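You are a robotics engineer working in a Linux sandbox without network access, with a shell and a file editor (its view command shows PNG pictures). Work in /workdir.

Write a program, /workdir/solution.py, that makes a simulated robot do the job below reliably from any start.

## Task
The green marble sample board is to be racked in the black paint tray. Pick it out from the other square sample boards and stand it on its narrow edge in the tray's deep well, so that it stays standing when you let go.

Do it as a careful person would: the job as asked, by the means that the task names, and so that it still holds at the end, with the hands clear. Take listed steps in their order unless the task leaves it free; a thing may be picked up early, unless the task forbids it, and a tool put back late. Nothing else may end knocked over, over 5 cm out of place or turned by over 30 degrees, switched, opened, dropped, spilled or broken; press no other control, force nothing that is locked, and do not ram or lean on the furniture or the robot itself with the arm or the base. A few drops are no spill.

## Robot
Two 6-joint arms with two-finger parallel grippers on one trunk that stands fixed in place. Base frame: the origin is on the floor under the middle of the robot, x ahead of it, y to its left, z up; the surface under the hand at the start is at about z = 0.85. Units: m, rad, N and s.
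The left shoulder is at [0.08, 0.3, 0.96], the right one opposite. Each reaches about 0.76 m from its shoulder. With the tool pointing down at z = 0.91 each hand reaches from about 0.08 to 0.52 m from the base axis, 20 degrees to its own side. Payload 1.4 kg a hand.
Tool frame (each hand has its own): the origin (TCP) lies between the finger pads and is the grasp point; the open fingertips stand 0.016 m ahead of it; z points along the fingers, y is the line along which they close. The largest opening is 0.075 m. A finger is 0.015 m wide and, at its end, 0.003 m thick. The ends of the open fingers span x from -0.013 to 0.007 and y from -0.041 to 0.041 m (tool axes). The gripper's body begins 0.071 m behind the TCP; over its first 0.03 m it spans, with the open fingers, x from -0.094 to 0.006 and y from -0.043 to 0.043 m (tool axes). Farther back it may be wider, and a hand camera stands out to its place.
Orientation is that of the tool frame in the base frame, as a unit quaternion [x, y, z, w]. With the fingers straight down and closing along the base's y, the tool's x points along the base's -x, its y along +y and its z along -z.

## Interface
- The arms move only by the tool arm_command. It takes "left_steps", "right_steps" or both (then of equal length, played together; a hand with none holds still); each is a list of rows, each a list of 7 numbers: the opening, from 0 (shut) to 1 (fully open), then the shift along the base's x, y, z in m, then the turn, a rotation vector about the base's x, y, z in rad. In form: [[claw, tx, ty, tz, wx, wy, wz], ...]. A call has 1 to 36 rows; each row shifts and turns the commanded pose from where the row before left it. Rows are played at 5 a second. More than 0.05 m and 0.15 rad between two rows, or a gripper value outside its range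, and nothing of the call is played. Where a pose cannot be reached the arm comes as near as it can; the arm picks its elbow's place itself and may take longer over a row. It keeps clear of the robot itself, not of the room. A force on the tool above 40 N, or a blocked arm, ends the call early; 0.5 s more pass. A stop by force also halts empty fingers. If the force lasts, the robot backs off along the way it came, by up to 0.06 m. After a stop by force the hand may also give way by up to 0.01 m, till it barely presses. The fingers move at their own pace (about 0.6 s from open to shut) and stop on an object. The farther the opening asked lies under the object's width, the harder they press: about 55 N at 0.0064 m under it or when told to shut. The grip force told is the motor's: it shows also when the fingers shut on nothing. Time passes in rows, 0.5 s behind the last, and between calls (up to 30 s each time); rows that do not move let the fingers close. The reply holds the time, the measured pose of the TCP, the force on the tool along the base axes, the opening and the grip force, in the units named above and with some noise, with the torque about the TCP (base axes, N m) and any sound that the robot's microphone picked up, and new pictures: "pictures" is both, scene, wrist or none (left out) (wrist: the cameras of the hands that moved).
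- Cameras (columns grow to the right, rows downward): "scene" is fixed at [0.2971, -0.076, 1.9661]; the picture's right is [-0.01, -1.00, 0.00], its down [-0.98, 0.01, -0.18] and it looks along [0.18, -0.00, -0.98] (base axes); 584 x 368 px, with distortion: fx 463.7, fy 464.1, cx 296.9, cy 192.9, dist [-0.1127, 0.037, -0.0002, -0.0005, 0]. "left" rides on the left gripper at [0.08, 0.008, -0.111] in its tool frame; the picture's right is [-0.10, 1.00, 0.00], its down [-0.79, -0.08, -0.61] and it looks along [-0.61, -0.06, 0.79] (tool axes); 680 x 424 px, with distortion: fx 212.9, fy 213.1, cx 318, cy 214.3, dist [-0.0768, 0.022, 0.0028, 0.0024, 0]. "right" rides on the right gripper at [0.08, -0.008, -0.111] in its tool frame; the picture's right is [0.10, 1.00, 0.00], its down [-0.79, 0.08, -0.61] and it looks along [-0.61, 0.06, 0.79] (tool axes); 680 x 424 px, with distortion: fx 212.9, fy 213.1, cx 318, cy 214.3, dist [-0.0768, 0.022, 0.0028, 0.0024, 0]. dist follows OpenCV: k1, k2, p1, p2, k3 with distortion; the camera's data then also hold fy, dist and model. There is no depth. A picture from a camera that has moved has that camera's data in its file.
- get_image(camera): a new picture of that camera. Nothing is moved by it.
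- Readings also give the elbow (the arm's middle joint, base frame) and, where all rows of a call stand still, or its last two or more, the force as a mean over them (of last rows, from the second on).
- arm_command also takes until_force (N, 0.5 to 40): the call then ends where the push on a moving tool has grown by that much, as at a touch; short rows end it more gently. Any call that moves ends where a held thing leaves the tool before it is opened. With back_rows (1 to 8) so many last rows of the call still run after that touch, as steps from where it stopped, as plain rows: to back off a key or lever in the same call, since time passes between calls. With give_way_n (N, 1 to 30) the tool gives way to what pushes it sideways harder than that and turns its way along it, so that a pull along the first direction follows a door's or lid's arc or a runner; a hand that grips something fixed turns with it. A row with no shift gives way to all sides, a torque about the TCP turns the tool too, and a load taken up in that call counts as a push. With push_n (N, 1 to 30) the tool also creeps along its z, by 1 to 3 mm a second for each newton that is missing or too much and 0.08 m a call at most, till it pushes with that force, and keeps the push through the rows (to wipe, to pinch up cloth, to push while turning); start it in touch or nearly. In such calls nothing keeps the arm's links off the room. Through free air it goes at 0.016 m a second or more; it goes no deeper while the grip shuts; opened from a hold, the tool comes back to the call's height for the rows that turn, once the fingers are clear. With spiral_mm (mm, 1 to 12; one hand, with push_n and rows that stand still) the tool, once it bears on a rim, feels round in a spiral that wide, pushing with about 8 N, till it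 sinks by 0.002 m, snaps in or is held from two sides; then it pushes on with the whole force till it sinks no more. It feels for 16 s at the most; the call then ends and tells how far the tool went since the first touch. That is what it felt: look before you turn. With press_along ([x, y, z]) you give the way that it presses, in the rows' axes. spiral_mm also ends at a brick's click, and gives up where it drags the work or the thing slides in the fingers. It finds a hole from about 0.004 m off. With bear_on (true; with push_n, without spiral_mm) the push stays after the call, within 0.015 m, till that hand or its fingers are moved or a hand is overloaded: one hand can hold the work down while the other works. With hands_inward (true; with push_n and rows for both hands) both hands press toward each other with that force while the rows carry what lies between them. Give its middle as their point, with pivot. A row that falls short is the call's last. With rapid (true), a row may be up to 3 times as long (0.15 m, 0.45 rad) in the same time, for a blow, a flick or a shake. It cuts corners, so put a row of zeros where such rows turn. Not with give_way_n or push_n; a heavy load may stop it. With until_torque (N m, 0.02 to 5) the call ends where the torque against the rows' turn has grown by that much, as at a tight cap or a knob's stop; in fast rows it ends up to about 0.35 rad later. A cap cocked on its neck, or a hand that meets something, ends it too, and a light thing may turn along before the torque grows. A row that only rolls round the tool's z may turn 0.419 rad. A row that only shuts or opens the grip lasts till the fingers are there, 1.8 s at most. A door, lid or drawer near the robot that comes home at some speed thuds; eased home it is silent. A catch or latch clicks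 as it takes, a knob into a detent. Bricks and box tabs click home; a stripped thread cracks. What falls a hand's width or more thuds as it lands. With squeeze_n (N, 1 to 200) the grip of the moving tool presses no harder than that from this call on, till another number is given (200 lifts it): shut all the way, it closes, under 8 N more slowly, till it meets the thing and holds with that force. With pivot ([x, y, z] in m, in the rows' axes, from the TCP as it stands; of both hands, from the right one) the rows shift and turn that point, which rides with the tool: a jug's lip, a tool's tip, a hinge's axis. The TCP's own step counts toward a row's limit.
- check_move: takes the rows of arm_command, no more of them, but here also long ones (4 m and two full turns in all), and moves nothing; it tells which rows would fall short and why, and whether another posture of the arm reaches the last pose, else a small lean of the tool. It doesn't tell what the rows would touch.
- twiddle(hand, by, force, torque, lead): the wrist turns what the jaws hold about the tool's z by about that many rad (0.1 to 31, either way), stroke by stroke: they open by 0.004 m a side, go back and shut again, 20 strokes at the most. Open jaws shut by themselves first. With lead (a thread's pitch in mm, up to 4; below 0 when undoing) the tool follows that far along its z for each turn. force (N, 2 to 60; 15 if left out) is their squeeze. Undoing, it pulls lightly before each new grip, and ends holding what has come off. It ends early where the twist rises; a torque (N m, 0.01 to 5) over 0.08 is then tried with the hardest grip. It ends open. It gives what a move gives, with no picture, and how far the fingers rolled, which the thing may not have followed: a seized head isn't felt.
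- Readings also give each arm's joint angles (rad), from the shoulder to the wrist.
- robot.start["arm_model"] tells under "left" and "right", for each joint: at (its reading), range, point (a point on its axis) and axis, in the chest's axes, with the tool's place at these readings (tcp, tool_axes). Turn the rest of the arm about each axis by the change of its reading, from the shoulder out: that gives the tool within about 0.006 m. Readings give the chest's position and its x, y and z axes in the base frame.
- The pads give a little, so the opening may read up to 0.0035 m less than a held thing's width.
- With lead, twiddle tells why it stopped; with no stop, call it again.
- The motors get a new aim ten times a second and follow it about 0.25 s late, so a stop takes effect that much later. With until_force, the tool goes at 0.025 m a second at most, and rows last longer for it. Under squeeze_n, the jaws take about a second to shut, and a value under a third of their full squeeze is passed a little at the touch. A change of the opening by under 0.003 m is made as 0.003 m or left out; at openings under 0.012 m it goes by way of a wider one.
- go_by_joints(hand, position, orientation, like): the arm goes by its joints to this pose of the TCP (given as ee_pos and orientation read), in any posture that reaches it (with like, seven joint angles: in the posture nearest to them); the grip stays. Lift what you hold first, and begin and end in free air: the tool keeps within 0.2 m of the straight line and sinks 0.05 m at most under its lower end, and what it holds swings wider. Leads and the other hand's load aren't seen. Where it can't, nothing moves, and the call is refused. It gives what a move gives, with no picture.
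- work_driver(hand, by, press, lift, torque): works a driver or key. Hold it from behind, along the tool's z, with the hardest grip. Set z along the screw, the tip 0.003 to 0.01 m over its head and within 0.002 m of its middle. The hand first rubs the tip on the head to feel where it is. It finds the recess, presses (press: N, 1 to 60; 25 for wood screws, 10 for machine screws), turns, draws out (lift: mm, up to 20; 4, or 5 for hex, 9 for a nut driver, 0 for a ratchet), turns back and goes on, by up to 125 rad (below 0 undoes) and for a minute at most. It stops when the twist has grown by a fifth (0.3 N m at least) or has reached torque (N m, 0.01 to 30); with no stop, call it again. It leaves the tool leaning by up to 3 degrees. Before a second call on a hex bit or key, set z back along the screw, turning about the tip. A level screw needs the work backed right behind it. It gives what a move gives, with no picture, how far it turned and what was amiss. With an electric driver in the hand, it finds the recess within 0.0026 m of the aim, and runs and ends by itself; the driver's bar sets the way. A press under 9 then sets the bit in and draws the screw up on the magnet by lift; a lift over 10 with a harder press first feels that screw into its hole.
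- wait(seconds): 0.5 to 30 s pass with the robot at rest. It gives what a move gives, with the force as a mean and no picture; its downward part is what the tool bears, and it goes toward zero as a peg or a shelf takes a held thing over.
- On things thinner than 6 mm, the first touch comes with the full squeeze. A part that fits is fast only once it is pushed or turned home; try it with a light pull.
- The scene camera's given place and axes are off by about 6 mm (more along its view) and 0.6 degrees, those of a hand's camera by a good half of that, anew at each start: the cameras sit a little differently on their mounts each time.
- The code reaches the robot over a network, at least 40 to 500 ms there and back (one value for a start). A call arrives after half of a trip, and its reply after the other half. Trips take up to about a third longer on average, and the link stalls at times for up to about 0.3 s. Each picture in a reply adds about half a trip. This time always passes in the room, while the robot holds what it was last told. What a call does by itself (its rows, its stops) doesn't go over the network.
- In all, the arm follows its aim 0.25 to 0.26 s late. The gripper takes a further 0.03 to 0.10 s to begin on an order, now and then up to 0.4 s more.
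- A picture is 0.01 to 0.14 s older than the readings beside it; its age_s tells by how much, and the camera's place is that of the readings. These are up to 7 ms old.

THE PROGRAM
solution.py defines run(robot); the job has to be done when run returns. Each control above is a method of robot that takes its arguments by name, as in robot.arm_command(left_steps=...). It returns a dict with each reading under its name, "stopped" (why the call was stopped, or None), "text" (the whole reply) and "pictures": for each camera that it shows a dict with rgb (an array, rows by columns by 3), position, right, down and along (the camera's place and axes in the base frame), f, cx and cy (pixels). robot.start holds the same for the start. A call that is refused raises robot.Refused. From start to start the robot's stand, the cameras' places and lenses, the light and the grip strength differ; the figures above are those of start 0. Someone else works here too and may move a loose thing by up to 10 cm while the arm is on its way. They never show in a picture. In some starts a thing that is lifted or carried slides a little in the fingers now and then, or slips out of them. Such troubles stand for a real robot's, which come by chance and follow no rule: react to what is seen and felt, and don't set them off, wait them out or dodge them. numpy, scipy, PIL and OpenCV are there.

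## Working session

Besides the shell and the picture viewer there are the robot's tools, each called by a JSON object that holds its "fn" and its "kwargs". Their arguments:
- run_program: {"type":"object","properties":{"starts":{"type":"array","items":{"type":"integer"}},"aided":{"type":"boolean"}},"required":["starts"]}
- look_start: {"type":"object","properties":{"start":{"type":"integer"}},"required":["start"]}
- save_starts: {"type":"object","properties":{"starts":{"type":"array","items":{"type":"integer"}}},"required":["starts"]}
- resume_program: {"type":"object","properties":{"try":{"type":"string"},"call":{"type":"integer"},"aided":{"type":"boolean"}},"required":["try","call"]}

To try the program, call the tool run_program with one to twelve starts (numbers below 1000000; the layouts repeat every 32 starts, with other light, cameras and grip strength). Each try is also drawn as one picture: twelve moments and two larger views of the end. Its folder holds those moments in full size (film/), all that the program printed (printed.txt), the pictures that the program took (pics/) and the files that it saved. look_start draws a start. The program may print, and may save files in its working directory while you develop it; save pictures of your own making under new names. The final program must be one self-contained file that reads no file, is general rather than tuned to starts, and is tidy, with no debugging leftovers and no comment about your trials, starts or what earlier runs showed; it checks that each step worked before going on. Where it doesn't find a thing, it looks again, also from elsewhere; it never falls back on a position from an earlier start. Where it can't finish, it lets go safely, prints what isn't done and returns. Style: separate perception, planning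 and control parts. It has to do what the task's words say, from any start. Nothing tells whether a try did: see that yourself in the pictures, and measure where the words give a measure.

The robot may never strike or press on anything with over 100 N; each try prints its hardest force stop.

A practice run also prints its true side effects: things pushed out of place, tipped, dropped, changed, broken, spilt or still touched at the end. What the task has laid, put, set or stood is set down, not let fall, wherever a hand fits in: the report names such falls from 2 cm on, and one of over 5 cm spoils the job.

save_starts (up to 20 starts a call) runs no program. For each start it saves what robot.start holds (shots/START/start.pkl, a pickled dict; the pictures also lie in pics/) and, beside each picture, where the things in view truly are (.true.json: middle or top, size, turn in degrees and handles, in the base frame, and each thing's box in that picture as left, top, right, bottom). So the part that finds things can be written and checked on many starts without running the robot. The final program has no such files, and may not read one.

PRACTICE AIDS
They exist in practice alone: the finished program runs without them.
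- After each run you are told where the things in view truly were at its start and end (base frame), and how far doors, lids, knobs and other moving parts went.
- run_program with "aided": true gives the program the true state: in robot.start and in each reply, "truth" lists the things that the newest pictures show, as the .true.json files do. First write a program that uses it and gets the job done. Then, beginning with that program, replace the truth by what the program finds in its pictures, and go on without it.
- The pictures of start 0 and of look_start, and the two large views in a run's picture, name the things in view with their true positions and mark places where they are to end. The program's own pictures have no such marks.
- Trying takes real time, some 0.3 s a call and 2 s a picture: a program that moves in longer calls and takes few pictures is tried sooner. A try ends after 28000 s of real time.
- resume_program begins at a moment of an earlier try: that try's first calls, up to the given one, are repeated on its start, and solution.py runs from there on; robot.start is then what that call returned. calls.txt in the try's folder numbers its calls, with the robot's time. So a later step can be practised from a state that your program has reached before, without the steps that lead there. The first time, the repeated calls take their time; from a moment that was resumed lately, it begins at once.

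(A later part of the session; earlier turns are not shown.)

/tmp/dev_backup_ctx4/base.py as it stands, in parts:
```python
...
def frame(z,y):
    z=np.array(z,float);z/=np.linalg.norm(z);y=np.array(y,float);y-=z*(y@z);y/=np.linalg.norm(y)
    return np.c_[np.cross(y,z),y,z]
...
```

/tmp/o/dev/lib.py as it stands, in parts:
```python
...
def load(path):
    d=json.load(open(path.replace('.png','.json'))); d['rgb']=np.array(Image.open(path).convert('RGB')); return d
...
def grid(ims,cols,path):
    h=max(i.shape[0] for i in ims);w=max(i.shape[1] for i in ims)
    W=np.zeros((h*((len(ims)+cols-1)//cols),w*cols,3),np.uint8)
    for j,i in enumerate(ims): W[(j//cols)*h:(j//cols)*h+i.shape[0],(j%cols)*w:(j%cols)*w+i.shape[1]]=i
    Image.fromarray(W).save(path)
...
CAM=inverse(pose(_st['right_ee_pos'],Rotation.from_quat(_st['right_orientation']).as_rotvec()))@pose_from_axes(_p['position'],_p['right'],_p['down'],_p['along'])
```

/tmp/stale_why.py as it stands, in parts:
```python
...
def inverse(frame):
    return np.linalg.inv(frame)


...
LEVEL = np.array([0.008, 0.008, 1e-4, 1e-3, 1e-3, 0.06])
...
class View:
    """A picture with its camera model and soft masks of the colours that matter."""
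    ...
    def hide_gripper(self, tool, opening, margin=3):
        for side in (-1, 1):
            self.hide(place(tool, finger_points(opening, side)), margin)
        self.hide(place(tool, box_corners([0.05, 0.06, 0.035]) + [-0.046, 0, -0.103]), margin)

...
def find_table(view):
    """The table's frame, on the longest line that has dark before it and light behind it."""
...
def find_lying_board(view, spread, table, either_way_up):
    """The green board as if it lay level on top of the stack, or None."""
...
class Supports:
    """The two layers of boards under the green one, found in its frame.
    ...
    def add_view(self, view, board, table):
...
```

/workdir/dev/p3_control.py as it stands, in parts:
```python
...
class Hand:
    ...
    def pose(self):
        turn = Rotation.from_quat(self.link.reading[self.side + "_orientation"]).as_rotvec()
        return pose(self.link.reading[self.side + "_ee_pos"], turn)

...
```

```bash
cd /workdir; cat runs/035_start386/log.txt | cut -c1-200 | sed -n 18,150p; ls runs/035_start386/pics | grep png
```

```text
    pick ('[-45 -16  10]r[ 42.9 117.9  92.1]', np.float64(0.03799999999999999))
  #7 t22.1 r n36 cmd[154 534 -17][ 48.  -48.5 -12.3] p[0.4353 0.1134 0.9836] w0.06 g0.0 F[1.4, 0.4, 2.8] 
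  #8 t24.7 r n9 cmd[-108  113   21][25.4  4.9  6.1] p[0.3272 0.225  1.0049] w0.06 g0.0 F[0.0, -2.4, 1.0] 
  #9 get_image {'camera': 'scene'}
    scene tray [ 557 -158  850]r[0.  0.  0.1]
    scene board [459 243 895]r[ 0.   0.  -0.5]
  #10 get_image {'camera': 'right'}
    fit board s0.02 share1.00 n82 e5 moved[-3  9 -3]r[-0.4  1.2  1. ]
    board [456 251 892]r[-0.4  1.2  0.4] tips [[-123, -22, 77], [-115, -11, 136]] sup ['[ 22  15 -18]r[-0.   0.  -5.5]', '[ 39   1 -36]r[ 0.   0.  -0.2]']
  #11 t28.0 r n7 cmd[ -3   9 -76][-0.2  1.5  1.1] p[0.3263 0.2344 0.9288] w0.06 g0.0 F[0.2, 0.1, 2.3] 
  #12 get_image {'camera': 'right'}
    fit board s0.006 share0.93 n108 e6 moved[0 2 0]r[0.7 0.2 0.1]
    board [456 253 892]r[0.3 1.4 0.6] tips [[-123, -14, 1], [-114, -2, 59]] sup ['[ 29  -8 -18]r[-0.  -0.  -3.8]', '[ 41  -2 -36]r[-0. -0. -1.]']
    pick ('[-66 -16  15]r[ 42.9 117.9  92.1]', np.float64(0.016999999999999973))
== grip
  #13 t33.3 r n4 cmd[ 23   1 -20][0.6 0.2 0.9] p[0.3436 0.2358 0.9031] w0.06 g0.0 F[-3.2, -3.8, 2.6] 
  #14 get_image {'camera': 'right'}
    fit board s0.006 share0.86 n109 e7 moved[ 4 -2  1]r[-0.6 -0.3 -0.3]
    board [460 252 893]r[-0.3  1.1  0.3] tips [[-109, -11, -25], [-99, 0, 33]] sup 
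  #15 t35.0 r n3 cmd[26 -1  6][ 0.  -1.  -0.7] p[0.3708 0.2359 0.9148] w0.06 g0.0 F[-5.1, -5.8, 2.6] 
  #16 t35.8 r n1 cmd[-1 -1 -5][-1.2  0.5  0.2] p[0.37   0.2355 0.9107] w0.06 g0.0 F[-1.6, -1.4, 1.7] 
  #17 get_image {'camera': 'right'}
    fit board s0.006 share0.85 n100 e7 moved[0 0 0]r[-0.  -0.2 -0.4]
    board [460 252 893]r[-0.3  0.9 -0.1] tips [[-83, -12, -17], [-73, -1, 42]] sup 
  #18 t37.8 r n5 cmd[25  0 -2][-0.3 -0.2 -0.6] p[0.3935 0.235  0.9078] w0.06 g0.1 F[-4.0, -5.9, 1.7] 
  #19 t38.6 r n1 cmd[1 1 1][ 0.1  0.1 -0.2] p[0.3942 0.2361 0.9078] w0.06 g0.2 F[-4.0, -4.5, 1.2] 
  #20 get_image {'camera': 'right'}
    fit board s0.006 share0.88 n98 e6 moved[0 0 1]r[ 0.  -0.1 -0.3]
    board [460 252 893]r[-0.3  0.8 -0.4] tips [[-59, -13, -20], [-49, -1, 39]] sup 
  #21 t40.5 r n2 cmd[0 0 0][0. 0. 0.] p[0.3961 0.2395 0.9195] w0.0182 g50.9 F[-3.0, -2.5, 0.8] 
      T green [0.466, 0.258, 0.911] -90.0 9 [0.886, 0.936]
== lift
  #22 t42.5 r n7 cmd[ 0  0 72][0. 0. 0.] p[0.3931 0.2325 0.9463] w0.0177 g51.2 F[-1.3, 0.0, -4.3] 
      T green [0.461, 0.251, 0.926] -88.0 17 [0.886, 0.966]
  #23 t43.7 r n3 cmd[ 3  7 15][ 5.3 -3.7 -0.1] p[0.3955 0.2361 0.954 ] w0.0177 g51.6 F[-3.5, -5.2, -1.0] 
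      T green [0.464, 0.254, 0.936] -89.0 15 [0.9, 0.972]
  #24 get_image {'camera': 'right'}
    fit board s0.012 share0.97 n58 e4 moved[ 5  7 -1]r[ 0.3 -0.3 -0. ]
    grasp [-71 -24   1]r[ 37.6 104.8 104.1] depth 0.0164 board [465 257 935]r[-11.8  10.2  -0.4]
== carry
  #25 get_image {'camera': 'scene'}
    scene tray [ 557 -158  850]r[0.  0.  0.1]
    stand [ 0 96 79]r[-90.   0.   0.]
  #26 t46.6 r n7 cmd[  51 -133   35][-0.  0. -0.] p[0.449  0.1073 0.9825] w0.0177 g50.8 F[4.1, 3.6, -4.9] 
      T green [0.518, 0.129, 0.962] -86.0 17 [0.924, 1.001]
  #27 t49.4 r n11 cmd[  39 -128   65][-35.3  -3.6   5.1] p[ 0.4817 -0.0197  1.0587] w0.0177 g50.8 F[0.2, 1.5, -3.4] 
      T green [0.549, 0.005, 1.029] -72.0 45 [0.955, 1.102]
  #28 t52.4 r n12 cmd[  4 -40  -5][-45.7  -7.5   2. ] p[ 0.4846 -0.0616  1.0666] w0.0177 g51.0 F[-8.1, -4.8, -7.9] 
      T green [0.557, -0.054, 1.038] -8.0 89 [0.954, 1.122]
  #29 get_image {'camera': 'scene'}
    scene tray [ 550 -158  850]r[0. 0. 0.]
    stand [ 0 96 79]r[-90.   0.   0.]
  #30 get_image {'camera': 'right'}
    fit board s0.012 share0.97 n58 e4 moved[-1  8 -1]r[ 0.  -0.   7.8]
    grasp [-73 -22   2]r[43.7 99.8 99. ] depth 0.0154 board [ 554  -57 1033]r[-88.9   2.9  10.8]
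    fit tray_ s0.02 share1.00 n85 e3 moved[-9  2 -1]r[-0.6  1.6  0.3]
    tray True [ 541 -156  847]r[-0.6  1.6  0.3] board in tray [  8  96 187] tilts [ -7.  -82.8   1.7] foot 0.0994
== lower
== enter_well
    stand [ 0 96 79]r[-90.   0.   0.]
  #31 t55.6 r n7 cmd[-13   5 -62][-1.5 -7.2 -4.7] p[ 0.4708 -0.0569  0.9976] w0.0177 g51.0 F[5.1, 3.8, -0.3] 
      T green [0.545, -0.055, 0.971] 21.0 92 [0.89, 1.052]
  #32 get_image {'camera': 'right'}
    fit board s0.012 share0.85 n51 e3 moved[1 7 0]r[-0.   0.1  3.2]
    grasp [-76 -25   2]r[46.  97.6 96.9] depth 0.0129 board [544 -58 965]r[-92.    3.7   5.8]
    fit tray_ s0.006 share1.00 n89 e3 moved[ 2  2 -1]r[ 0.2  0.  -0. ]
    tray True [ 544 -154  847]r[-0.4  1.6  0.3] board in tray [ -2  95 119] tilts [ -4.4 -85.2  -1.7] foot 0.0337
  #33 t57.6 r n4 cmd[ -1   1 -30][ 1.8 -4.4 -1. ] p[ 0.4688 -0.0555  0.9657] w0.0177 g51.2 F[4.5, 4.1, -1.2] 
      T green [0.543, -0.055, 0.941] 1.0 90 [0.861, 1.021]
  #34 t58.5 r n1 cmd[1 0 2][0.1 0.2 0.1] p[ 0.4688 -0.0555  0.9655] w0.0177 g50.9 F[2.1, 2.1, -2.8] 
  #35 t59.3 r n1 cmd[1 0 2][0.1 0.1 0.1] p[ 0.4691 -0.0559  0.9655] w0.0177 g51.2 F[-2.5, -2.3, -5.6] 
  #36 get_image {'camera': 'right'}
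    fit board s0.012 share0.82 n49 e4 moved[ 2 -2  0]r[0.3 0.  0.8]
    grasp [-78 -22   2]r[46.4 97.2 96.2] depth 0.0110 board [546 -57 940]r[-90.2   1.7   2. ]
    fit tray_ s0.006 share0.70 n60 e3 moved[ 0 -1 -1]r[0.3 0.2 0.2]
    fit tray_ s0.02 share0.70 n60 e3 moved[ 1 -1 -1]r[0.4 0.2 0.2]
    tray True [ 544 -154  845]r[-0.1  1.8  0.5] board in tray [ 1 97 95] tilts [ -0.5 -89.4  -0.1] foot 0.0151
  #37 t62.3 r n8 cmd[ -2  -1 -28][ 0.2 -0.5  0.3] p[ 0.4741 -0.0538  0.9514] w0.0177 g51.0 F[2.8, 3.5, -0.6] 
      T green [0.549, -0.051, 0.931] -49.0 88 [0.854, 1.008]
  #38 get_image {'camera': 'right'}
    fit board s0.012 share0.32 n36 e3 moved[20 -9  2]r[  2.5   0.3 -25.7]
    fit board s0.024 share0.37 n42 e2 moved[24 -5  4]r[  2.6  -0.8 -28.9]
!! setback the board was not seen in the fingers
== carry
  #39 get_image {'camera': 'scene'}
    scene tray [ 550 -158  850]r[0. 0. 0.]
    stand [ 0 96 79]r[-90.   0.   0.]
  #40 t66.3 r n11 cmd[-29  -3 105][0. 0. 0.] p[ 0.4471 -0.0552  1.0501] w0.0177 g51.1 F[4.0, 3.6, -0.7] 
      T green [0.522, -0.052, 1.028] -18.0 89 [0.949, 1.106]
  #41 t68.1 r n6 cmd[-26  -4   6][ 0.1 -1.  -0.8] p[ 0.4211 -0.0593  1.0573] w0.0177 g51.0 F[4.0, 2.7, -1.6] 
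      T green [0.495, -0.056, 1.037] -46.0 89 [0.96, 1.114]
  #42 t69.9 r n6 cmd[ 0 -1 -1][-1.1  0.3 -0.1] p[ 0.418  -0.0622  1.0555] w0.0177 g50.8 F[0.0, -1.8, -4.3] 
      T green [0.492, -0.06, 1.035] 0.0 90 [0.957, 1.112]
  #43 get_image {'camera': 'scene'}
    scene tray [ 550 -158  850]r[0. 0. 0.]
    stand [ 0 96 79]r[-90.   0.   0.]
  #44 get_image {'camera': 'right'}
    fit board s0.012 share0.95 n57 e4 moved[-6  5  0]r[-0.3  0.   4.2]
    grasp [-75 -22   2]r[49.5 94.2 93.6] depth 0.0154 board [ 491  -64 1028]r[-90.5   3.3   3.3]
    fit tray_ s0.02 share1.00 n95 e3 moved[-7  2 -4]r[-0.5  1.7  0.2]
    tray True [ 542 -155  844]r[-0.5  1.7  0.2] board in tray [-57  90 183] tilts [ -2.5 -87.5  -0. ] foot 0.1009
== lower
== enter_well
    stand [ 0 96 79]r[-90.   0.   0.]
  #45 t73.6 r n9 cmd[ 54   6 -54][ 0.  -2.5  0.2] p[ 0.4699 -0.0567  1.0058] w0.0177 g51.5 F[-0.1, 2.7, 0.5] 
      T green [0.544, -0.054, 0.985] 9.0 90 [0.908, 1.063]
  #46 get_image {'camera': 'right'}
    fit board s0.012 share0.92 n55 e4 moved[-1  2  0]r[-0.1 -0.   0.1]
    grasp [-73 -24   2]r[49.6 94.1 93.7] depth 0.0168 board [542 -59 980]r[-90.9   1.5   1.5]
    fit tray_ s0.006 share0.78 n67 e2 moved[-2 -1  1]r[ 0.1  0.1 -0.2]
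    fit tray_ s0.02 share0.79 n67 e3 moved[-3 -1  1]r[ 0.   0.  -0.2]
    tray True [ 540 -156  845]r[-0.5  1.7  0.1] board in tray [ -2  96 136] tilts [ -0.2 -89.5  -0.4] foot 0.0568
  #47 t76.2 r n5 cmd[  0  -1 -42][ 0.4 -0.2  0. ] p[ 0.47   -0.0569  0.9644] w0.0177 g51.2 F[1.4, 2.5, 1.0] 
      T green [0.544, -0.054, 0.945] -2.0 90 [0.868, 1.021]
  #48 get_image {'camera': 'right'}
    fit board s0.012 share0.70 n42 e3 moved[3 0 0]r[-0.   0.   1.6]
    fit board s0.024 share0.75 n45 e3 moved[ 3 -8  0]r[ 0.  -0.1  3. ]
    grasp [-77 -21   2]r[50.7 92.9 92.6] depth 0.0131 board [546 -59 939]r[-90.6   2.5   2.4]
    fit tray_ s0.006 share0.69 n60 e3 moved[2 0 0]r[ 0.4 -0.2 -0. ]
    fit tray_ s0.02 share0.68 n59 e3 moved[ 4 -1  0]r[ 0.6 -0.2 -0.1]
    tray True [ 542 -156  844]r[-0.1  1.6  0. ] board in tray [ 1 97 95] tilts [ -1.6 -88.4  -0.5] foot 0.0143
  #49 t79.4 r n8 cmd[ -2  -1 -30][ 0.5 -1.6  0.1] p[ 0.4735 -0.0555  0.946 ] w0.0177 g50.7 F[0.7, 1.5, 1.7] 
      T green [0.549, -0.052, 0.932] -136.0 88 [0.854, 1.01]
  #50 get_image {'camera': 'right'}
    fit board s0.012 share0.55 n33 e3 moved[-1  2  0]r[0.4 0.  2. ]
    fit board s0.024 share0.57 n34 e3 moved[0 1 0]r[0.5 0.1 2.3]
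!! setback the board was not seen in the fingers
== carry
  #51 get_image {'camera': 'scene'}
    scene tray [ 550 -158  850]r[0. 0. 0.]
    stand [ 0 96 79]r[-90.   0.   0.]
  #52 t83.5 r n11 cmd[-56  -2 110][ 0. -0.  0.] p[ 0.4173 -0.0579  1.039 ] w0.0177 g51.1 F[4.2, 2.9, -0.7] 
      T green [0.489, -0.055, 1.012] -6.0 89 [0.928, 1.096]
000_left.png
000_right.png
000_scene.png
006_scene.png
011_scene.png
012_right.png
014_right.png
017_right.png
020_right.png
024_right.png
029_right.png
030_scene.png
035_scene.png
036_right.png
038_right.png
043_right.png
045_right.png
046_scene.png
051_scene.png
052_right.png
054_right.png
057_right.png
059_right.png
060_scene.png
065_scene.png
066_right.png
068_right.png
073_right.png
078_right.png
079_scene.png
097_scene.png
101_scene.png
102_right.png
104_right.png
110_scene.png
114_scene.png
115_right.png
117_right.png
121_scene.png
```

View /workdir/runs/035_start386/film.png

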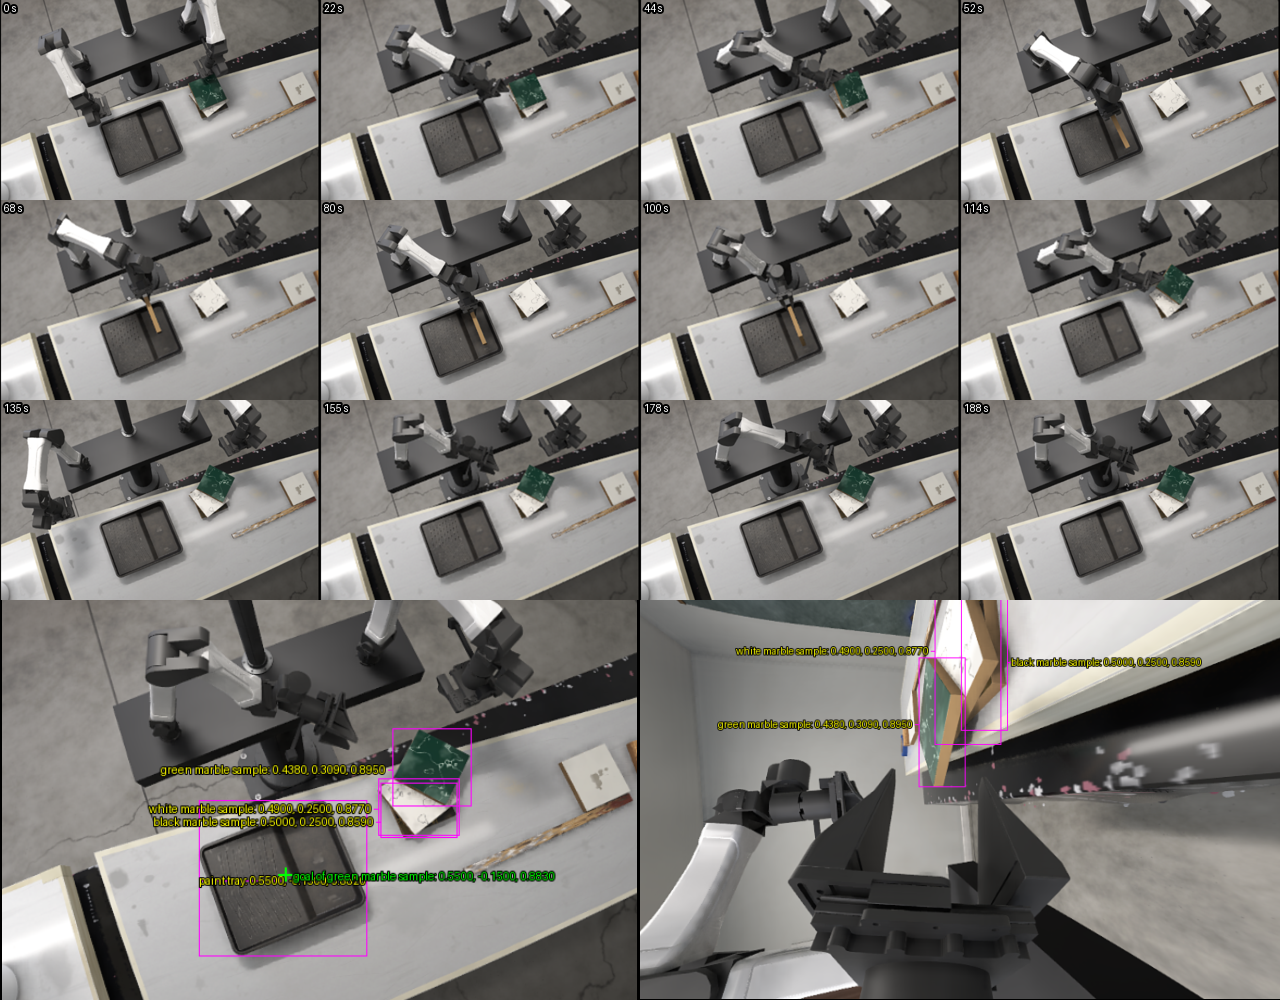

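```bash
cd /workdir; cat runs/035_start386/log.txt | cut -c1-200 | sed -n 151,260p; cd dev; cat > t_show.py <<'E'
import sys
from lib import *
run=sys.argv[1]
ims=[cv2.resize(load(f'../runs/{run}/pics/{n}_right.png')['rgb'],None,fx=1,fy=1) for n in sys.argv[2:]]
grid(ims,2,'/tmp/show.png')
E
python3 t_show.py 035_start386 012 014 036 043 045 059
```

```text
  #53 t85.3 r n6 cmd[-45  -2  17][ 0.7 -1.8 -0.5] p[ 0.3743 -0.0597  1.0569] w0.0177 g51.5 F[2.6, 2.5, -1.6] 
      T green [0.446, -0.056, 1.033] -18.0 88 [0.951, 1.114]
  #54 t87.0 r n6 cmd[-1  0 -1][-0.9  0.3 -0.5] p[ 0.3691 -0.0616  1.056 ] w0.0177 g51.3 F[-0.6, -3.0, -5.3] 
      T green [0.441, -0.059, 1.031] -6.0 89 [0.95, 1.113]
  #55 get_image {'camera': 'scene'}
    scene tray [ 550 -157  850]r[0. 0. 0.]
    stand [ 0 96 79]r[-90.   0.   0.]
  #56 get_image {'camera': 'right'}
      T green [0.441, -0.059, 1.032] -6.0 89 [0.95, 1.113]
    fit board s0.012 share0.95 n57 e4 moved[-6  9  0]r[0.  0.  4.1]
    grasp [-73 -25   2]r[53.4 90.1 89.8] depth 0.0173 board [ 440  -64 1026]r[-90.2   3.2   3. ]
    fit tray_ s0.02 share1.00 n98 e3 moved[-5  2 -7]r[-0.5  1.8  0.1]
    tray True [ 544 -156  842]r[-0.5  1.8  0.2] board in tray [-109   91  182] tilts [ -2.2 -87.8   0.3] foot 0.1003
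== lower
== enter_well
    stand [ 0 96 79]r[-90.   0.   0.]
  #57 t91.5 r n13 cmd[107   4 -54][-0.3 -2.2  0.4] p[ 0.4728 -0.0589  1.0048] w0.0177 g51.1 F[0.4, 1.4, 0.6] 
      T green [0.542, -0.057, 0.975] -2.0 90 [0.888, 1.062]
  #58 get_image {'camera': 'right'}
    fit board s0.012 share0.95 n57 e4 moved[-3  8  0]r[0.  0.  5.9]
    grasp [-73 -25   2]r[57.1 86.  85.7] depth 0.0175 board [542 -62 969]r[-90.3   6.9   5.9]
    fit tray_ s0.006 share0.76 n65 e2 moved[-3  0  2]r[ 0.1  0.1 -0.1]
    fit tray_ s0.02 share0.79 n66 e3 moved[-4  0  2]r[-0.1  0.  -0.2]
    tray True [ 541 -156  843]r[-0.6  1.8  0. ] board in tray [ -3  92 127] tilts [ -6.3 -83.7   0.1] foot 0.0402
  #59 t94.0 r n5 cmd[ -2   2 -41][-0.1 -6.3  0.7] p[ 0.4722 -0.0567  0.9617] w0.0177 g51.0 F[0.0, -0.1, -0.2] 
      T green [0.546, -0.055, 0.94] -5.0 90 [0.86, 1.02]
  #60 t94.8 r n1 cmd[-1  0  2][-0.3 -0.1 -0.7] p[ 0.4715 -0.0569  0.9624] w0.0177 g50.8 F[0.7, -0.4, -0.3] 
      T green [0.545, -0.056, 0.941] -1.0 90 [0.861, 1.021]
  #61 t95.7 r n1 cmd[-1  0  1][ 0.   0.2 -0.4] p[ 0.4701 -0.0566  0.9623] w0.0177 g51.1 F[0.8, 0.1, -2.7] 
      T green [0.544, -0.056, 0.941] 4.0 90 [0.861, 1.021]
  #62 get_image {'camera': 'right'}
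    fit board s0.012 share0.75 n45 e4 moved[13 -5  0]r[ 0.4  0.  18.8]
    fit board s0.024 share0.75 n45 e4 moved[12 -4  0]r[ 0.4 -0.  19.2]
    grasp [-88   8   2]r[67.3 72.7 71.8] depth 0.0028 board [556 -59 939]r[-89.4  16.2  16. ]
    fit tray_ s0.006 share0.65 n55 e2 moved[ 0  0 -2]r[ 0.1 -0.2 -0.5]
    fit tray_ s0.02 share0.67 n56 e2 moved[ 0  0 -2]r[ 0.1 -0.3 -0.8]
    tray False [ 541 -156  843]r[-0.6  1.8  0. ] board in tray [12 96 97] tilts [-18.7 -71.3   0.1] foot -0.0017
  #63 t98.8 r n7 cmd[-15   0 -32][ -0.1 -18.7   0.3] p[ 0.4622 -0.0551  0.9389] w0.0177 g51.2 F[-0.1, 0.3, 2.2] 
      T green [0.539, -0.055, 0.947] -179.0 90 [0.854, 1.04]
  #64 t99.8 r n2 cmd[-7 -2 -8][-0.6  1.2 -0.2] p[ 0.4589 -0.0552  0.9384] w0.0177 g51.2 F[1.5, -0.6, -0.6] 
      T green [0.536, -0.057, 0.948] -178.0 89 [0.854, 1.041]
  #65 t100.6 r n1 cmd[-4 -2 -8][-1.1  1.6  0.4] p[ 0.4564 -0.0557  0.9387] w0.0177 g51.5 F[4.1, 2.0, -1.1] 
      T green [0.534, -0.058, 0.948] -177.0 89 [0.854, 1.041]
  #66 get_image {'camera': 'right'}
    fit board s0.012 share0.26 n30 e2 moved[ -9 -11   0]r[ 0.9  0.1 25.8]
    fit board s0.024 share0.33 n20 e3 moved[-8  9  0]r[ -0.6  -0.  -12.6]
!! setback the board was not seen in the fingers
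== carry
  #67 get_image {'camera': 'scene'}
    scene tray [ 550 -157  850]r[0. 0. 0.]
== put_back
  #68 t105.6 r n16 cmd[ 5 29 76][46.  17.9 19.1] p[ 0.4446 -0.0325  0.9763] w0.0177 g51.3 F[-4.2, -3.1, -2.4] 
      T green [0.509, 0.0, 0.956] -69.0 45 [0.888, 1.025]
  #69 t108.4 r n11 cmd[ -2 124  18][35.8 18.7 14.4] p[0.4499 0.0912 0.9954] w0.0177 g50.7 F[-4.4, -3.5, -3.0] 
      T green [0.503, 0.143, 0.979] -61.0 13 [0.951, 1.008]
  #70 t111.4 r n12 cmd[-54 148 -21][ 0.2 -0.9  5. ] p[0.3992 0.2393 0.9719] w0.0177 g51.0 F[-3.2, -5.4, -0.4] 
      T green [0.448, 0.296, 0.954] -55.0 12 [0.924, 0.983]
  #71 t112.8 r n4 cmd[ -3   0 -37][ 0.8  0.8 -0.4] p[0.3973 0.2404 0.9362] w0.0177 g50.8 F[1.9, -0.1, 1.5] 
      T green [0.447, 0.297, 0.917] -56.0 13 [0.888, 0.947]
  #72 t113.6 r n1 cmd[-1 -1 -2][0.8 0.1 0.1] p[0.3968 0.2403 0.9365] w0.0177 g51.3 F[3.2, 3.4, -2.1] 
      T green [0.446, 0.297, 0.918] -56.0 12 [0.89, 0.945]
  #73 t114.4 r n1 cmd[-1 -1 -2][-0.3 -0.2  0.4] p[0.3953 0.2401 0.9353] w0.0177 g51.3 F[-0.5, -0.5, -1.6] 
      T green [0.445, 0.296, 0.917] -56.0 12 [0.89, 0.944]
  #74 t116.4 r n7 cmd[  1  -1 -26][-0.5  0.   0.2] p[0.3966 0.2403 0.9219] w0.0177 g50.8 F[-0.2, -0.7, -0.1] 
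      T green [0.445, 0.298, 0.907] -56.0 10 [0.883, 0.931]
  #75 t119.4 r n10 cmd[0 0 0][0. 0. 0.] p[0.3961 0.2425 0.935 ] w0.0605 g0.1 F[-1.0, -0.6, 0.5] 
      T green [0.437, 0.312, 0.896] -50.0 21 [0.853, 0.939]
  #76 t121.6 r n8 cmd[ -2  -6 -27][-6.8  4.3 -0.5] p[0.3941 0.2375 0.9085] w0.0605 g0.1 F[0.0, 0.6, -2.2] 
      T green [0.438, 0.309, 0.895] -51.0 0 [0.886, 0.904]
  #77 t122.4 r n1 cmd[ 0 -1 -1][-1.   0.3 -0.2] p[0.3946 0.2358 0.9079] w0.0605 g0.1 F[3.3, 5.5, -4.0] 
!! setback the well is out of reach with this grip
== withdraw
  #78 t124.6 r n8 cmd[-56 -67  24][0. 0. 0.] p[0.3417 0.1696 0.9337] w0.0605 g0.0 F[3.0, 3.2, -2.6] 
== look_over_bench
  #79 t132.6 r n36 cmd[  71 -490   43][-73.2  22.8   0. ] p[ 0.4139 -0.3189  0.9829] w0.0605 g0.1 F[5.7, 0.3, 1.3] 
  #80 t134.8 r n8 cmd[-133  -99   13][ 1.2 19.7  9. ] p[ 0.278  -0.4183  0.9945] w0.0605 g0.1 F[0.9, 0.1, -1.1] 
  #81 get_image {'camera': 'scene'}
    scene tray [ 557 -158  850]r[0.  0.  0.1]
    fit board s0.025 share0.00 n0 e0 moved[0 0 0]r[ 0.  0. -0.]
    fit board s0.025 share0.00 n0 e0 moved[0 0 0]r[ 0. -0. -0.]
    scene standing None
    scene board [436 303 895]r[ 0.   0.  38.9]
    racked False [-120  460   45] [ 0.  0. 90.]
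== approach
== go_to_board
  #82 t136.4 r n1 cmd[0 0 0][0. 0. 0.] p[ 0.278  -0.4183  0.9946] w0.0605 g0.1 F[0.0, 0.7, -2.5] 
    pick ('[-41 -44  10]r[-96.5  45.  -35.2]', np.float64(0.03799999999999999))
  #83 t147.4 r n36 cmd[ 85 606   0][-15.  -61.3 132.1] p[0.3619 0.1828 0.995 ] w0.0605 g0.0 F[-1.8, -4.5, -1.3] 
  #84 get_image {'camera': 'scene'}
    scene tray [ 557 -158  850]r[0.  0.  0.1]
    scene board [436 303 895]r[ 0.   0.  38.9]
  #85 get_image {'camera': 'right'}
    fit board s0.02 share0.97 n128 e7 moved[ -1 -13   4]r[-0.4  0.4 -0.5]
    board [445 302 897]r[-0.5  1.2 38.6] tips [[-114, -32, 113], [-144, -38, 61]] sup ['[ 12   8 -18]r[ 0.  -0.   2.7]', '[ 23  19 -36]r[ 0.  -0.   8.1]']
  #86 t150.8 r n6 cmd[ 10   4 -60][ 12.9 -10.7  -1. ] p[0.3725 0.1914 0.9411] w0.0605 g0.1 F[0.9, -0.2, 2.0] 
  #87 get_image {'camera': 'right'}
    fit board s0.006 share0.96 n156 e9 moved[ 2  0 -2]r[ 0.3 -0.4 -0.2]
    board [447 303 896]r[-0.2  0.9 38.5] tips [[-107, -34, 69], [-121, -36, 11]] sup ['[ 12  13 -18]r[-0.   0.  -1.1]', '[ 37  26 -36]r[-0.  -0.   1.5]']
    pick None
!! setback no edge of the green board can be gripped
== withdraw
  #88 t155.5 r n8 cmd[-56 -67  22][0. 0. 0.] p[0.318  0.1228 0.9532] w0.0605 g0.1 F[2.7, 4.4, -1.7] 
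== look_over_bench
  #89 t163.4 r n36 cmd[  63 -493    6][  8.7  62.5 -98.4] p[ 0.3822 -0.3703  0.9632] w0.0605 g0.0 F[5.1, 0.6, 1.3] 
  #90 t165.2 r n6 cmd[-101  -49   31][  8.6  12.2 -29.6] p[ 0.2789 -0.4194  0.9934] w0.0605 g0.0 F[0.9, 1.0, -2.0] 
  #91 get_image {'camera': 'scene'}
    scene tray [ 557 -158  850]r[0.  0.  0.1]
    fit board s0.025 share0.00 n0 e0 moved[0 0 0]r[ 0.  0. -0.]
    fit board s0.025 share0.00 n0 e0 moved[0 0 0]r[ 0. -0. -0.]
    scene standing None
```

View /tmp/show.png

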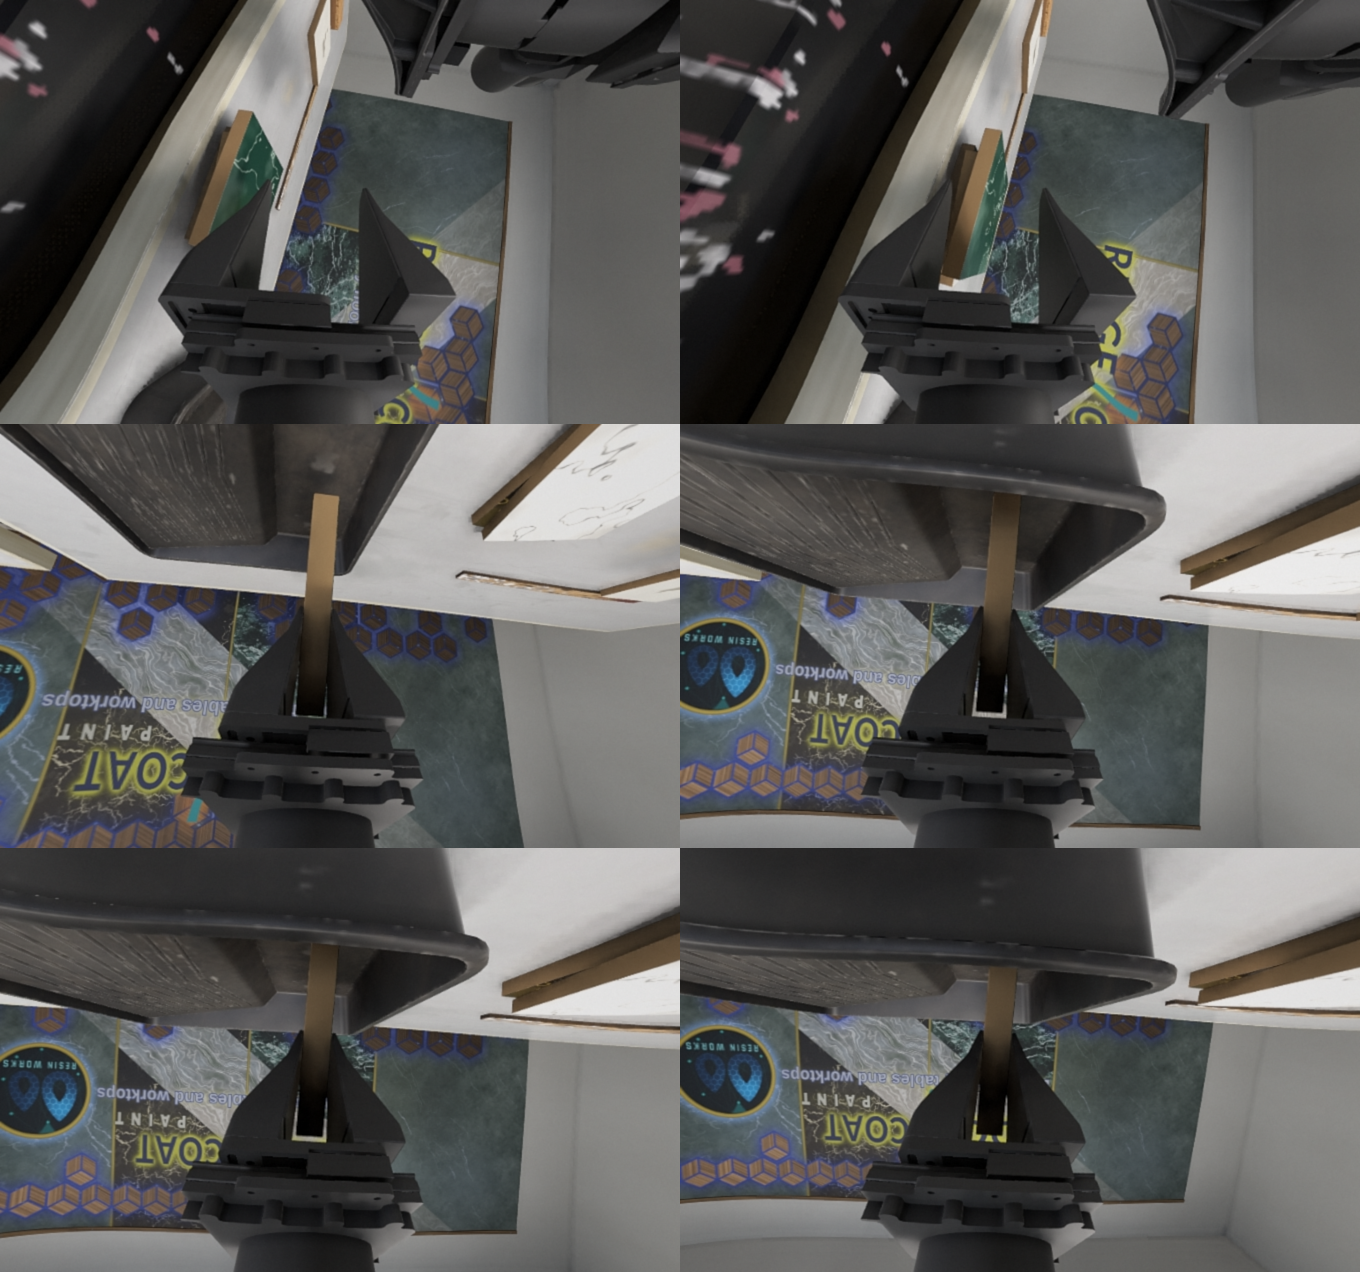

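```bash
cd /workdir/dev; cat > t_stats.py <<'E'
import glob,re,sys,collections
import numpy as np
rows=collections.defaultdict(list)
for d in sorted(glob.glob('../runs/0[2-9]*')):
    n=int(d.split('/')[-1][:3])
    if n<int(sys.argv[1]): continue
    try: t=open(d+'/log.txt').read()
    except: continue
    g=re.search(r'T green \[([\d.]+), ([\d.]+)',t)
    if not g or '== grip' not in t: continue
    pre=t.split('== grip')[0]
    pk=re.findall(r"pick \('(.*?)', np.float64\(([\d.]+)\)",pre)
    sup=re.findall(r"sup \['\[(.*?)\]r\[(.*?)\]', '\[(.*?)\]r\[(.*?)\]'",pre)
    if not pk or not sup: continue
    low=t.split('== enter_well')[1].split('== release')[0].split('== carry')[0] if '== enter_well' in t else ''
    ns=[int(x) for x in re.findall(r'fit board s0.012 share[\d.]+ n(\d+)',low)]
    w=sup[-1]
    rows[g.groups()].append(f"{d.split('/')[-1]:14s} {pk[-1][0]:38s} d{float(pk[-1][1])*1000:.0f} white {w[0].split()[:2]} {w[1].split()[2]:6s} minfit {min(ns) if ns else -1}")
for k in sorted(rows):
    r=rows[k]; print(k,len(r))
    ds=[int(re.search(r' d(\d+)',x).group(1)) for x in r]; print('  depths',sorted(collections.Counter(ds).items()))
    print('  minfit',sorted(int(x.split()[-1]) for x in r))
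    for x,dd in zip(r,ds):
        if dd<=20 or 0<int(x.split()[-1])<50: print('     ',x)
E
python3 t_stats.py 23; cat t_sup.py
```

```text
('0.41', '0.1') 8
  depths [(32, 8)]
  minfit [-1, 104, 105, 108, 108, 109, 110, 113]
('0.41', '0.15') 15
  depths [(29, 1), (32, 11), (35, 3)]
  minfit [-1, 59, 60, 60, 94, 99, 101, 101, 103, 104, 105, 107, 107, 107, 110]
('0.41', '0.2') 10
  depths [(32, 10)]
  minfit [55, 59, 60, 104, 105, 106, 106, 107, 110, 110]
('0.46', '0.1') 9
  depths [(32, 9)]
  minfit [7, 58, 59, 60, 60, 60, 105, 105, 111]
      024_start212   [-49 -55  11]r[-93.2  53.8 -42. ]      d32 white ['30', '-2'] 13.2   minfit 7
('0.46', '0.15') 6
  depths [(32, 6)]
  minfit [56, 59, 60, 60, 106, 106]
('0.46', '0.25') 17
  depths [(17, 1), (26, 1), (29, 9), (32, 6)]
  minfit [36, 57, 58, 59, 59, 59, 60, 60, 60, 60, 60, 95, 100, 102, 103, 104, 107]
      035_start386   [-66 -16  15]r[ 42.9 117.9  92.1]      d17 white ['29', '-8'] -3.8   minfit 36
('0.51', '0.1') 5
  depths [(29, 1), (32, 4)]
  minfit [58, 103, 105, 106, 107]
from lib import *
import re,sys
from multiprocessing import Pool
def P(m):
    a=np.array(m[0].split(),float)/1000; r=np.radians(np.array(m[1].split(),float)); return pose(a,r)
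def one(d):
    L=open(d+'/log.txt').read()
    bs=[P(m) for m in re.findall(r'    board \[(.*?)\]r\[(.*?)\] tips.*sup \[',L)]
    if len(bs)<2: return None
    sc=View(load(sorted(glob.glob(d+'/pics/*scene.png'))[1])); table=find_table(sc); b0=find_board(sc,0.895)
    fs=sorted(glob.glob(d+'/pics/*right.png'))[1:3]
    S=Supports(); out=[]
    for f,b in zip(fs,bs):
        v=View(load(f)); tool=v.frame@inverse(CAM); v.hide_gripper(tool,0.06)
        S.add_view(v,b,b@inverse(b0)@table); q=S.squares
        out.append(np.round(q*[1000,1000,57.3]).astype(int).tolist())
    rel=inverse(b0)@table
    return d.split('/')[-1],'edge',round(place(inverse(table),b0[None,:3,3])[0,0]*1000),round(yaw_of(table)),out
if __name__=='__main__':
    ds=sorted(sum((glob.glob(f'../runs/{a}_*') for a in sys.argv[1:]),[]))
    for r in Pool(4).map(one,ds):
        if r: print(*r)
```

```bash
cd /workdir/dev; cat > t_stats2.py <<'E'
import glob,re,sys,collections
import numpy as np
rows=collections.defaultdict(list)
for d in sorted(glob.glob('../runs/0[2-9]*')):
    n=int(d.split('/')[-1][:3])
    if n<int(sys.argv[1]): continue
    try: t=open(d+'/log.txt').read()
    except: continue
    g=re.search(r'T green \[([\d.]+), ([\d.]+)',t)
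    if not g or '== grip' not in t: continue
    pre=t.split('== grip')[0]
    pk=re.findall(r"pick \('\[(.*?)\]r\[(.*?)\]', np.float64\(([\d.]+)\)",pre)
    sup=re.findall(r"sup \['\[(.*?)\]r\[(.*?)\]', '\[(.*?)\]r\[(.*?)\]'",pre)
    if not pk or not sup: continue
    w=sup[-1]
    f=lambda p:'('+' '.join(str(int(float(x))) for x in p[1].split())+') y'+p[0].split()[1]
    rows[g.groups()+(f(pk[0]),f(pk[-1]))].append('%s/%s/%d'%(*w[0].split()[:2],float(w[1].split()[2])))
for k in sorted(rows): print(*k,':',*rows[k])
E
python3 t_stats2.py 23
```

```text
0.41 0.1 (-89 62 -48) y-30 (-89 62 -48) y-54 : 27/0/15
0.41 0.1 (-89 62 -48) y-42 (-89 62 -48) y-54 : 29/-1/14 30/-3/12 28/-1/14 29/-2/13
0.41 0.1 (-93 53 -42) y-43 (-93 53 -42) y-55 : 31/-2/12 32/-3/11
0.41 0.1 (-93 53 -42) y-55 (-89 62 -48) y-54 : 27/-2/15
0.41 0.15 (-89 62 -48) y-42 (-89 62 -48) y-54 : 29/0/14 27/-2/14 30/0/13 30/0/14 29/-1/14 29/-1/13 28/0/16
0.41 0.15 (-89 62 -48) y-42 (-93 53 -42) y-55 : 31/-3/12
0.41 0.15 (-89 62 -48) y-54 (-89 62 -48) y-54 : 30/-2/13
0.41 0.15 (-89 62 -48) y-6 (-89 62 -48) y-54 : 31/-2/13
0.41 0.15 (-93 53 -42) y-31 (-93 53 -42) y-55 : 27/-1/15
0.41 0.15 (-93 53 -42) y-43 (-93 53 -42) y-55 : 31/-1/13 32/-2/12
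0.41 0.15 (-93 53 -42) y41 (-93 53 -42) y-55 : 31/-3/12 30/-2/13
0.41 0.2 (-89 62 -48) y-30 (-93 53 -42) y-55 : 30/-1/14 29/-1/14
0.41 0.2 (-89 62 -48) y-42 (-93 53 -42) y-55 : 28/-1/15
0.41 0.2 (-89 62 -48) y-54 (-93 53 -42) y-55 : 28/-2/15
0.41 0.2 (-93 53 -42) y-31 (-93 53 -42) y-55 : 30/-1/14
0.41 0.2 (-93 53 -42) y-43 (-93 53 -42) y-55 : 29/-1/14 29/-2/14
0.41 0.2 (-96 45 -35) y-44 (-93 53 -42) y-55 : 28/-1/14 28/-1/15
0.41 0.2 (-96 45 -35) y-44 (-96 45 -35) y-56 : 31/-1/14
0.46 0.1 (-93 53 -42) y-31 (-93 53 -42) y-55 : 30/-2/13
0.46 0.1 (-93 53 -42) y-43 (-93 53 -42) y-55 : 31/-2/13 29/-1/14 30/-2/13 29/-2/13 30/-2/12
0.46 0.1 (-96 45 -35) y-44 (-93 53 -42) y-55 : 28/0/16
0.46 0.1 (-96 45 -35) y-56 (-93 53 -42) y-55 : 30/-2/13 30/-1/13
0.46 0.15 (-93 53 -42) y-19 (-93 53 -42) y-55 : 30/-2/13
0.46 0.15 (-93 53 -42) y-43 (-93 53 -42) y-55 : 31/-2/12 30/-2/13 30/-2/13 30/-2/13
0.46 0.15 (-96 45 -35) y-56 (-96 45 -35) y-56 : 31/-1/13
0.46 0.25 (-93 53 -42) y-31 (-93 53 -42) y-55 : 28/-2/14 30/-1/13
0.46 0.25 (-93 53 -42) y-55 (-93 53 -42) y-55 : 29/-3/13
0.46 0.25 (-93 53 -42) y-55 (-96 45 -35) y-56 : 28/-2/14
0.46 0.25 (-96 45 -35) y-32 (-93 53 -42) y-55 : 29/-2/14
0.46 0.25 (-96 45 -35) y-32 (-96 45 -35) y-56 : 30/-2/13 28/-1/15
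0.46 0.25 (-96 45 -35) y-44 (-93 53 -42) y-55 : 28/-2/-74
0.46 0.25 (-96 45 -35) y-44 (-96 45 -35) y-56 : 28/-1/15 28/-1/15 28/-1/15 28/-3/14 30/-1/13 26/-1/16
0.46 0.25 (-96 45 -35) y-56 (-93 53 -42) y-55 : 30/-2/13
0.46 0.25 (42 117 92) y-16 (42 117 92) y-16 : 29/-8/-3
0.46 0.25 (42 117 92) y-16 (42 117 92) y-52 : 26/4/14
0.51 0.1 (-93 53 -42) y-43 (-93 53 -42) y-55 : 30/-3/13 26/0/16
0.51 0.1 (-96 45 -35) y-32 (-93 53 -42) y-55 : 30/-2/13 30/-1/13
0.51 0.1 (-96 45 -35) y-44 (-96 45 -35) y-56 : 31/-1/14
```

```bash
cd /workdir/dev; cat > t_sup2.py <<'E'
from lib import *
import re,sys
from multiprocessing import Pool
def P(m):
    a=np.array(m[0].split(),float)/1000; r=np.radians(np.array(m[1].split(),float)); return pose(a,r)
def f(q):
    q=q.copy(); q[:,2]=(q[:,2]+np.pi/4)%(np.pi/2)-np.pi/4
    return np.round(q*[1000,1000,57.3]).astype(int)
def one(d):
    try: L=open(d+'/log.txt').read()
    except: return None
    bs=[P(m) for m in re.findall(r'    board \[(.*?)\]r\[(.*?)\] tips.*sup \[',L)]
    if len(bs)<2: return None
    sc=View(load(sorted(glob.glob(d+'/pics/*scene.png'))[1])); table=find_table(sc); b0=find_lying_board(sc,LEVEL,table,False)
    if b0 is None: return None
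    fs=sorted(glob.glob(d+'/pics/*right.png'))[1:3]
    res=[]
    for over in (0,1):
        S=Supports()
        if over: S.add_view(sc,b0,table); res.append(f(S.squares))
        for fn,b in zip(fs,bs):
            v=View(load(fn)); tool=v.frame@inverse(CAM); v.hide_gripper(tool,0.06)
            S.add_view(v,b,b@inverse(b0)@table)
        res.append(f(S.squares))
    return d.split('/')[-1],np.array(res)
if __name__=='__main__':
    ds=sorted(sum((glob.glob(f'../runs/{a}_*') for a in sys.argv[1:]),[]))
    R=[r for r in Pool(4).map(one,ds) if r]
    A=np.array([r[1] for r in R])-[[30,0,15],[40,0,0]]
    for k,n in enumerate(('wrist','overhead','both')): print(n,'mean',A[:,k].mean(0).ravel().round(1),'sd',A[:,k].std(0).ravel().round(1),'max',abs(A[:,k]).max(0).ravel())
    for r,a in zip(R,A):
        if abs(a[:,0]).max()>7: print(r[0],[x.ravel().tolist() for x in r[1]])
E
OMP_NUM_THREADS=1 python3 t_sup2.py 024 025 026 027 034 035 | cut -c1-170 | head -40
```

```text
wrist mean [-9.5  3.9 -3.3 -3.6  1.5  1.8] sd [17.9 12.9  7.8 23.2 15.8  6.3] max [ 78  53  21 103  70  34]
overhead mean [-31.2   1.  -15.8 -39.2   3.2  -0.6] sd [4.6 2.3 2.5 3.5 4.3 2.5] max [41  7 21 50 14 11]
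both mean [ -6.4   6.6  -4.6 -13.2   5.7   2.4] sd [21.  16.  10.  30.1 12.5  9.3] max [ 61  70  45 109  70  29]
024_start212 [[29, -2, 13, 44, 3, 0], [0, 0, 0, 0, 0, 0], [20, 15, 29, 24, 14, 29]]
024_start213 [[28, -2, 14, 43, 2, 0], [0, 0, 0, 0, 0, 0], [32, -1, 14, 39, 2, 1]]
024_start214 [[29, -1, 14, 41, 1, 2], [0, 0, 0, 0, 0, 0], [31, -1, 14, 41, 0, 1]]
024_start215 [[27, -1, 16, 42, 3, 1], [0, 0, 0, 0, 0, 0], [21, 7, 22, 25, 11, 21]]
025_start216 [[-20, -1, -6, 25, -6, 0], [0, 0, 0, 0, 2, 0], [-27, 0, 1, 0, 2, 0]]
025_start217 [[-16, -2, -6, 11, -11, 7], [0, 0, 0, 0, 0, 0], [-17, -1, -3, 2, 2, -2]]
025_start218 [[21, 3, 3, 47, -11, 11], [-6, -2, -5, 0, 0, 0], [53, 7, 1, 57, -1, 0]]
025_start219 [[18, 0, 0, 39, -2, 6], [-4, -2, -4, 0, 0, 0], [27, 8, 5, 36, -2, 2]]
025_start220 [[19, 11, 29, 53, 8, 5], [0, 3, 0, -2, 8, -1], [43, 4, 14, 44, 9, 14]]
025_start221 [[-48, 9, 16, -29, 27, -3], [0, 0, 0, 0, 0, 0], [-31, 30, -9, -30, 26, -5]]
027_start222 [[10, 35, 0, 18, -17, -8], [-9, -3, -6, 0, 0, 0], [10, 49, 12, 16, -12, -6]]
027_start223 [[9, 53, 3, 70, 70, 34], [0, 0, 0, 0, 1, 0], [-18, 70, -30, -69, 70, 22]]
027_start224 [[30, 4, 4, 63, -3, 0], [-11, -1, -3, 0, 0, 0], [53, 6, 3, 60, 3, 0]]
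027_start225 [[3, 42, 14, -63, -51, 9], [0, 0, 0, 0, 1, 0], [4, 43, 9, -69, 15, -28]]
027_start226 [[-15, 1, 1, 17, -4, 0], [0, 0, 0, 0, 0, 0], [-19, 0, 1, 0, 0, 0]]
027_start227 [[35, 21, 25, 64, 9, 0], [-3, 3, 0, -10, 10, -2], [59, 15, 0, 58, 8, 0]]
034_start256 [[24, 3, 19, 42, 7, 3], [0, 0, 9, 0, 0, 3], [32, -1, 13, 41, 3, 0]]
034_start257 [[29, -1, 16, 40, 0, 0], [6, 3, -1, 5, 10, 1], [31, -1, 14, 41, 1, 0]]
034_start258 [[31, -1, 14, 40, 1, 0], [-2, 2, -4, 13, 7, -3], [31, -2, 13, 40, 2, 0]]
034_start263 [[28, -1, 15, 43, 3, 1], [-8, -2, -1, 0, 0, 0], [31, -1, 14, 40, 1, 0]]
034_start264 [[31, -2, 14, 42, 3, -1], [0, 0, 0, 0, 0, 0], [32, -2, 13, 41, 2, 0]]
034_start265 [[29, -2, 14, 40, 0, 0], [-4, -2, 0, 0, 0, 2], [31, 1, 14, 36, 8, 7]]
034_start270 [[28, -1, 14, 41, 1, 0], [9, 4, -4, 8, 11, -11], [31, -1, 14, 39, 1, 0]]
034_start289 [[28, -2, 16, 40, 1, 1], [0, 0, 0, 1, 1, 1], [31, -1, 14, 40, 0, 0]]
034_start290 [[29, -2, 14, 40, 3, 0], [-5, 5, -2, 4, 8, -2], [31, -1, 14, 41, 3, 0]]
034_start296 [[31, -1, 14, 42, 2, -1], [0, 0, 0, 0, 0, 0], [31, -2, 14, 41, 1, 0]]
034_start321 [[27, -2, 15, 41, 1, 0], [0, 0, 0, 0, 0, 0], [31, -2, 14, 40, 0, 0]]
034_start328 [[29, -1, 14, 39, 1, 1], [0, 0, 0, 0, 2, 0], [21, 3, 20, -17, 4, 2]]
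035_start290 [[28, -1, 16, 39, 1, 1], [-4, 5, -2, 2, 8, -2], [25, 2, 18, 31, 11, 14]]
035_start322 [[28, -1, 16, 39, 1, 0], [-9, 0, -1, 0, 0, 0], [27, 4, 18, 33, 9, 15]]
035_start329 [[31, -1, 14, 40, 2, 0], [-8, 4, -1, 3, 8, 0], [31, -2, 14, 40, 1, 0]]
035_start334 [[30, -2, 14, 47, 3, -1], [0, 0, 0, 0, 0, 0], [33, -3, 13, 41, 1, 0]]
035_start354 [[29, -1, 16, 45, 2, -1], [-1, 5, 2, -3, 10, 0], [30, 0, 16, 38, 2, 0]]
035_start361 [[30, -2, 13, 40, 3, 0], [7, 3, 0, 2, 8, 0], [31, -1, 14, 41, 3, 0]]
035_start366 [[30, -1, 15, 43, 0, 1], [11, 7, -5, 8, 14, -9], [33, -2, 14, 41, 2, 2]]
035_start386 [[30, -7, -3, 41, 0, -2], [-2, 3, 0, -2, 7, 0], [33, 0, 14, 43, 4, -1]]
```

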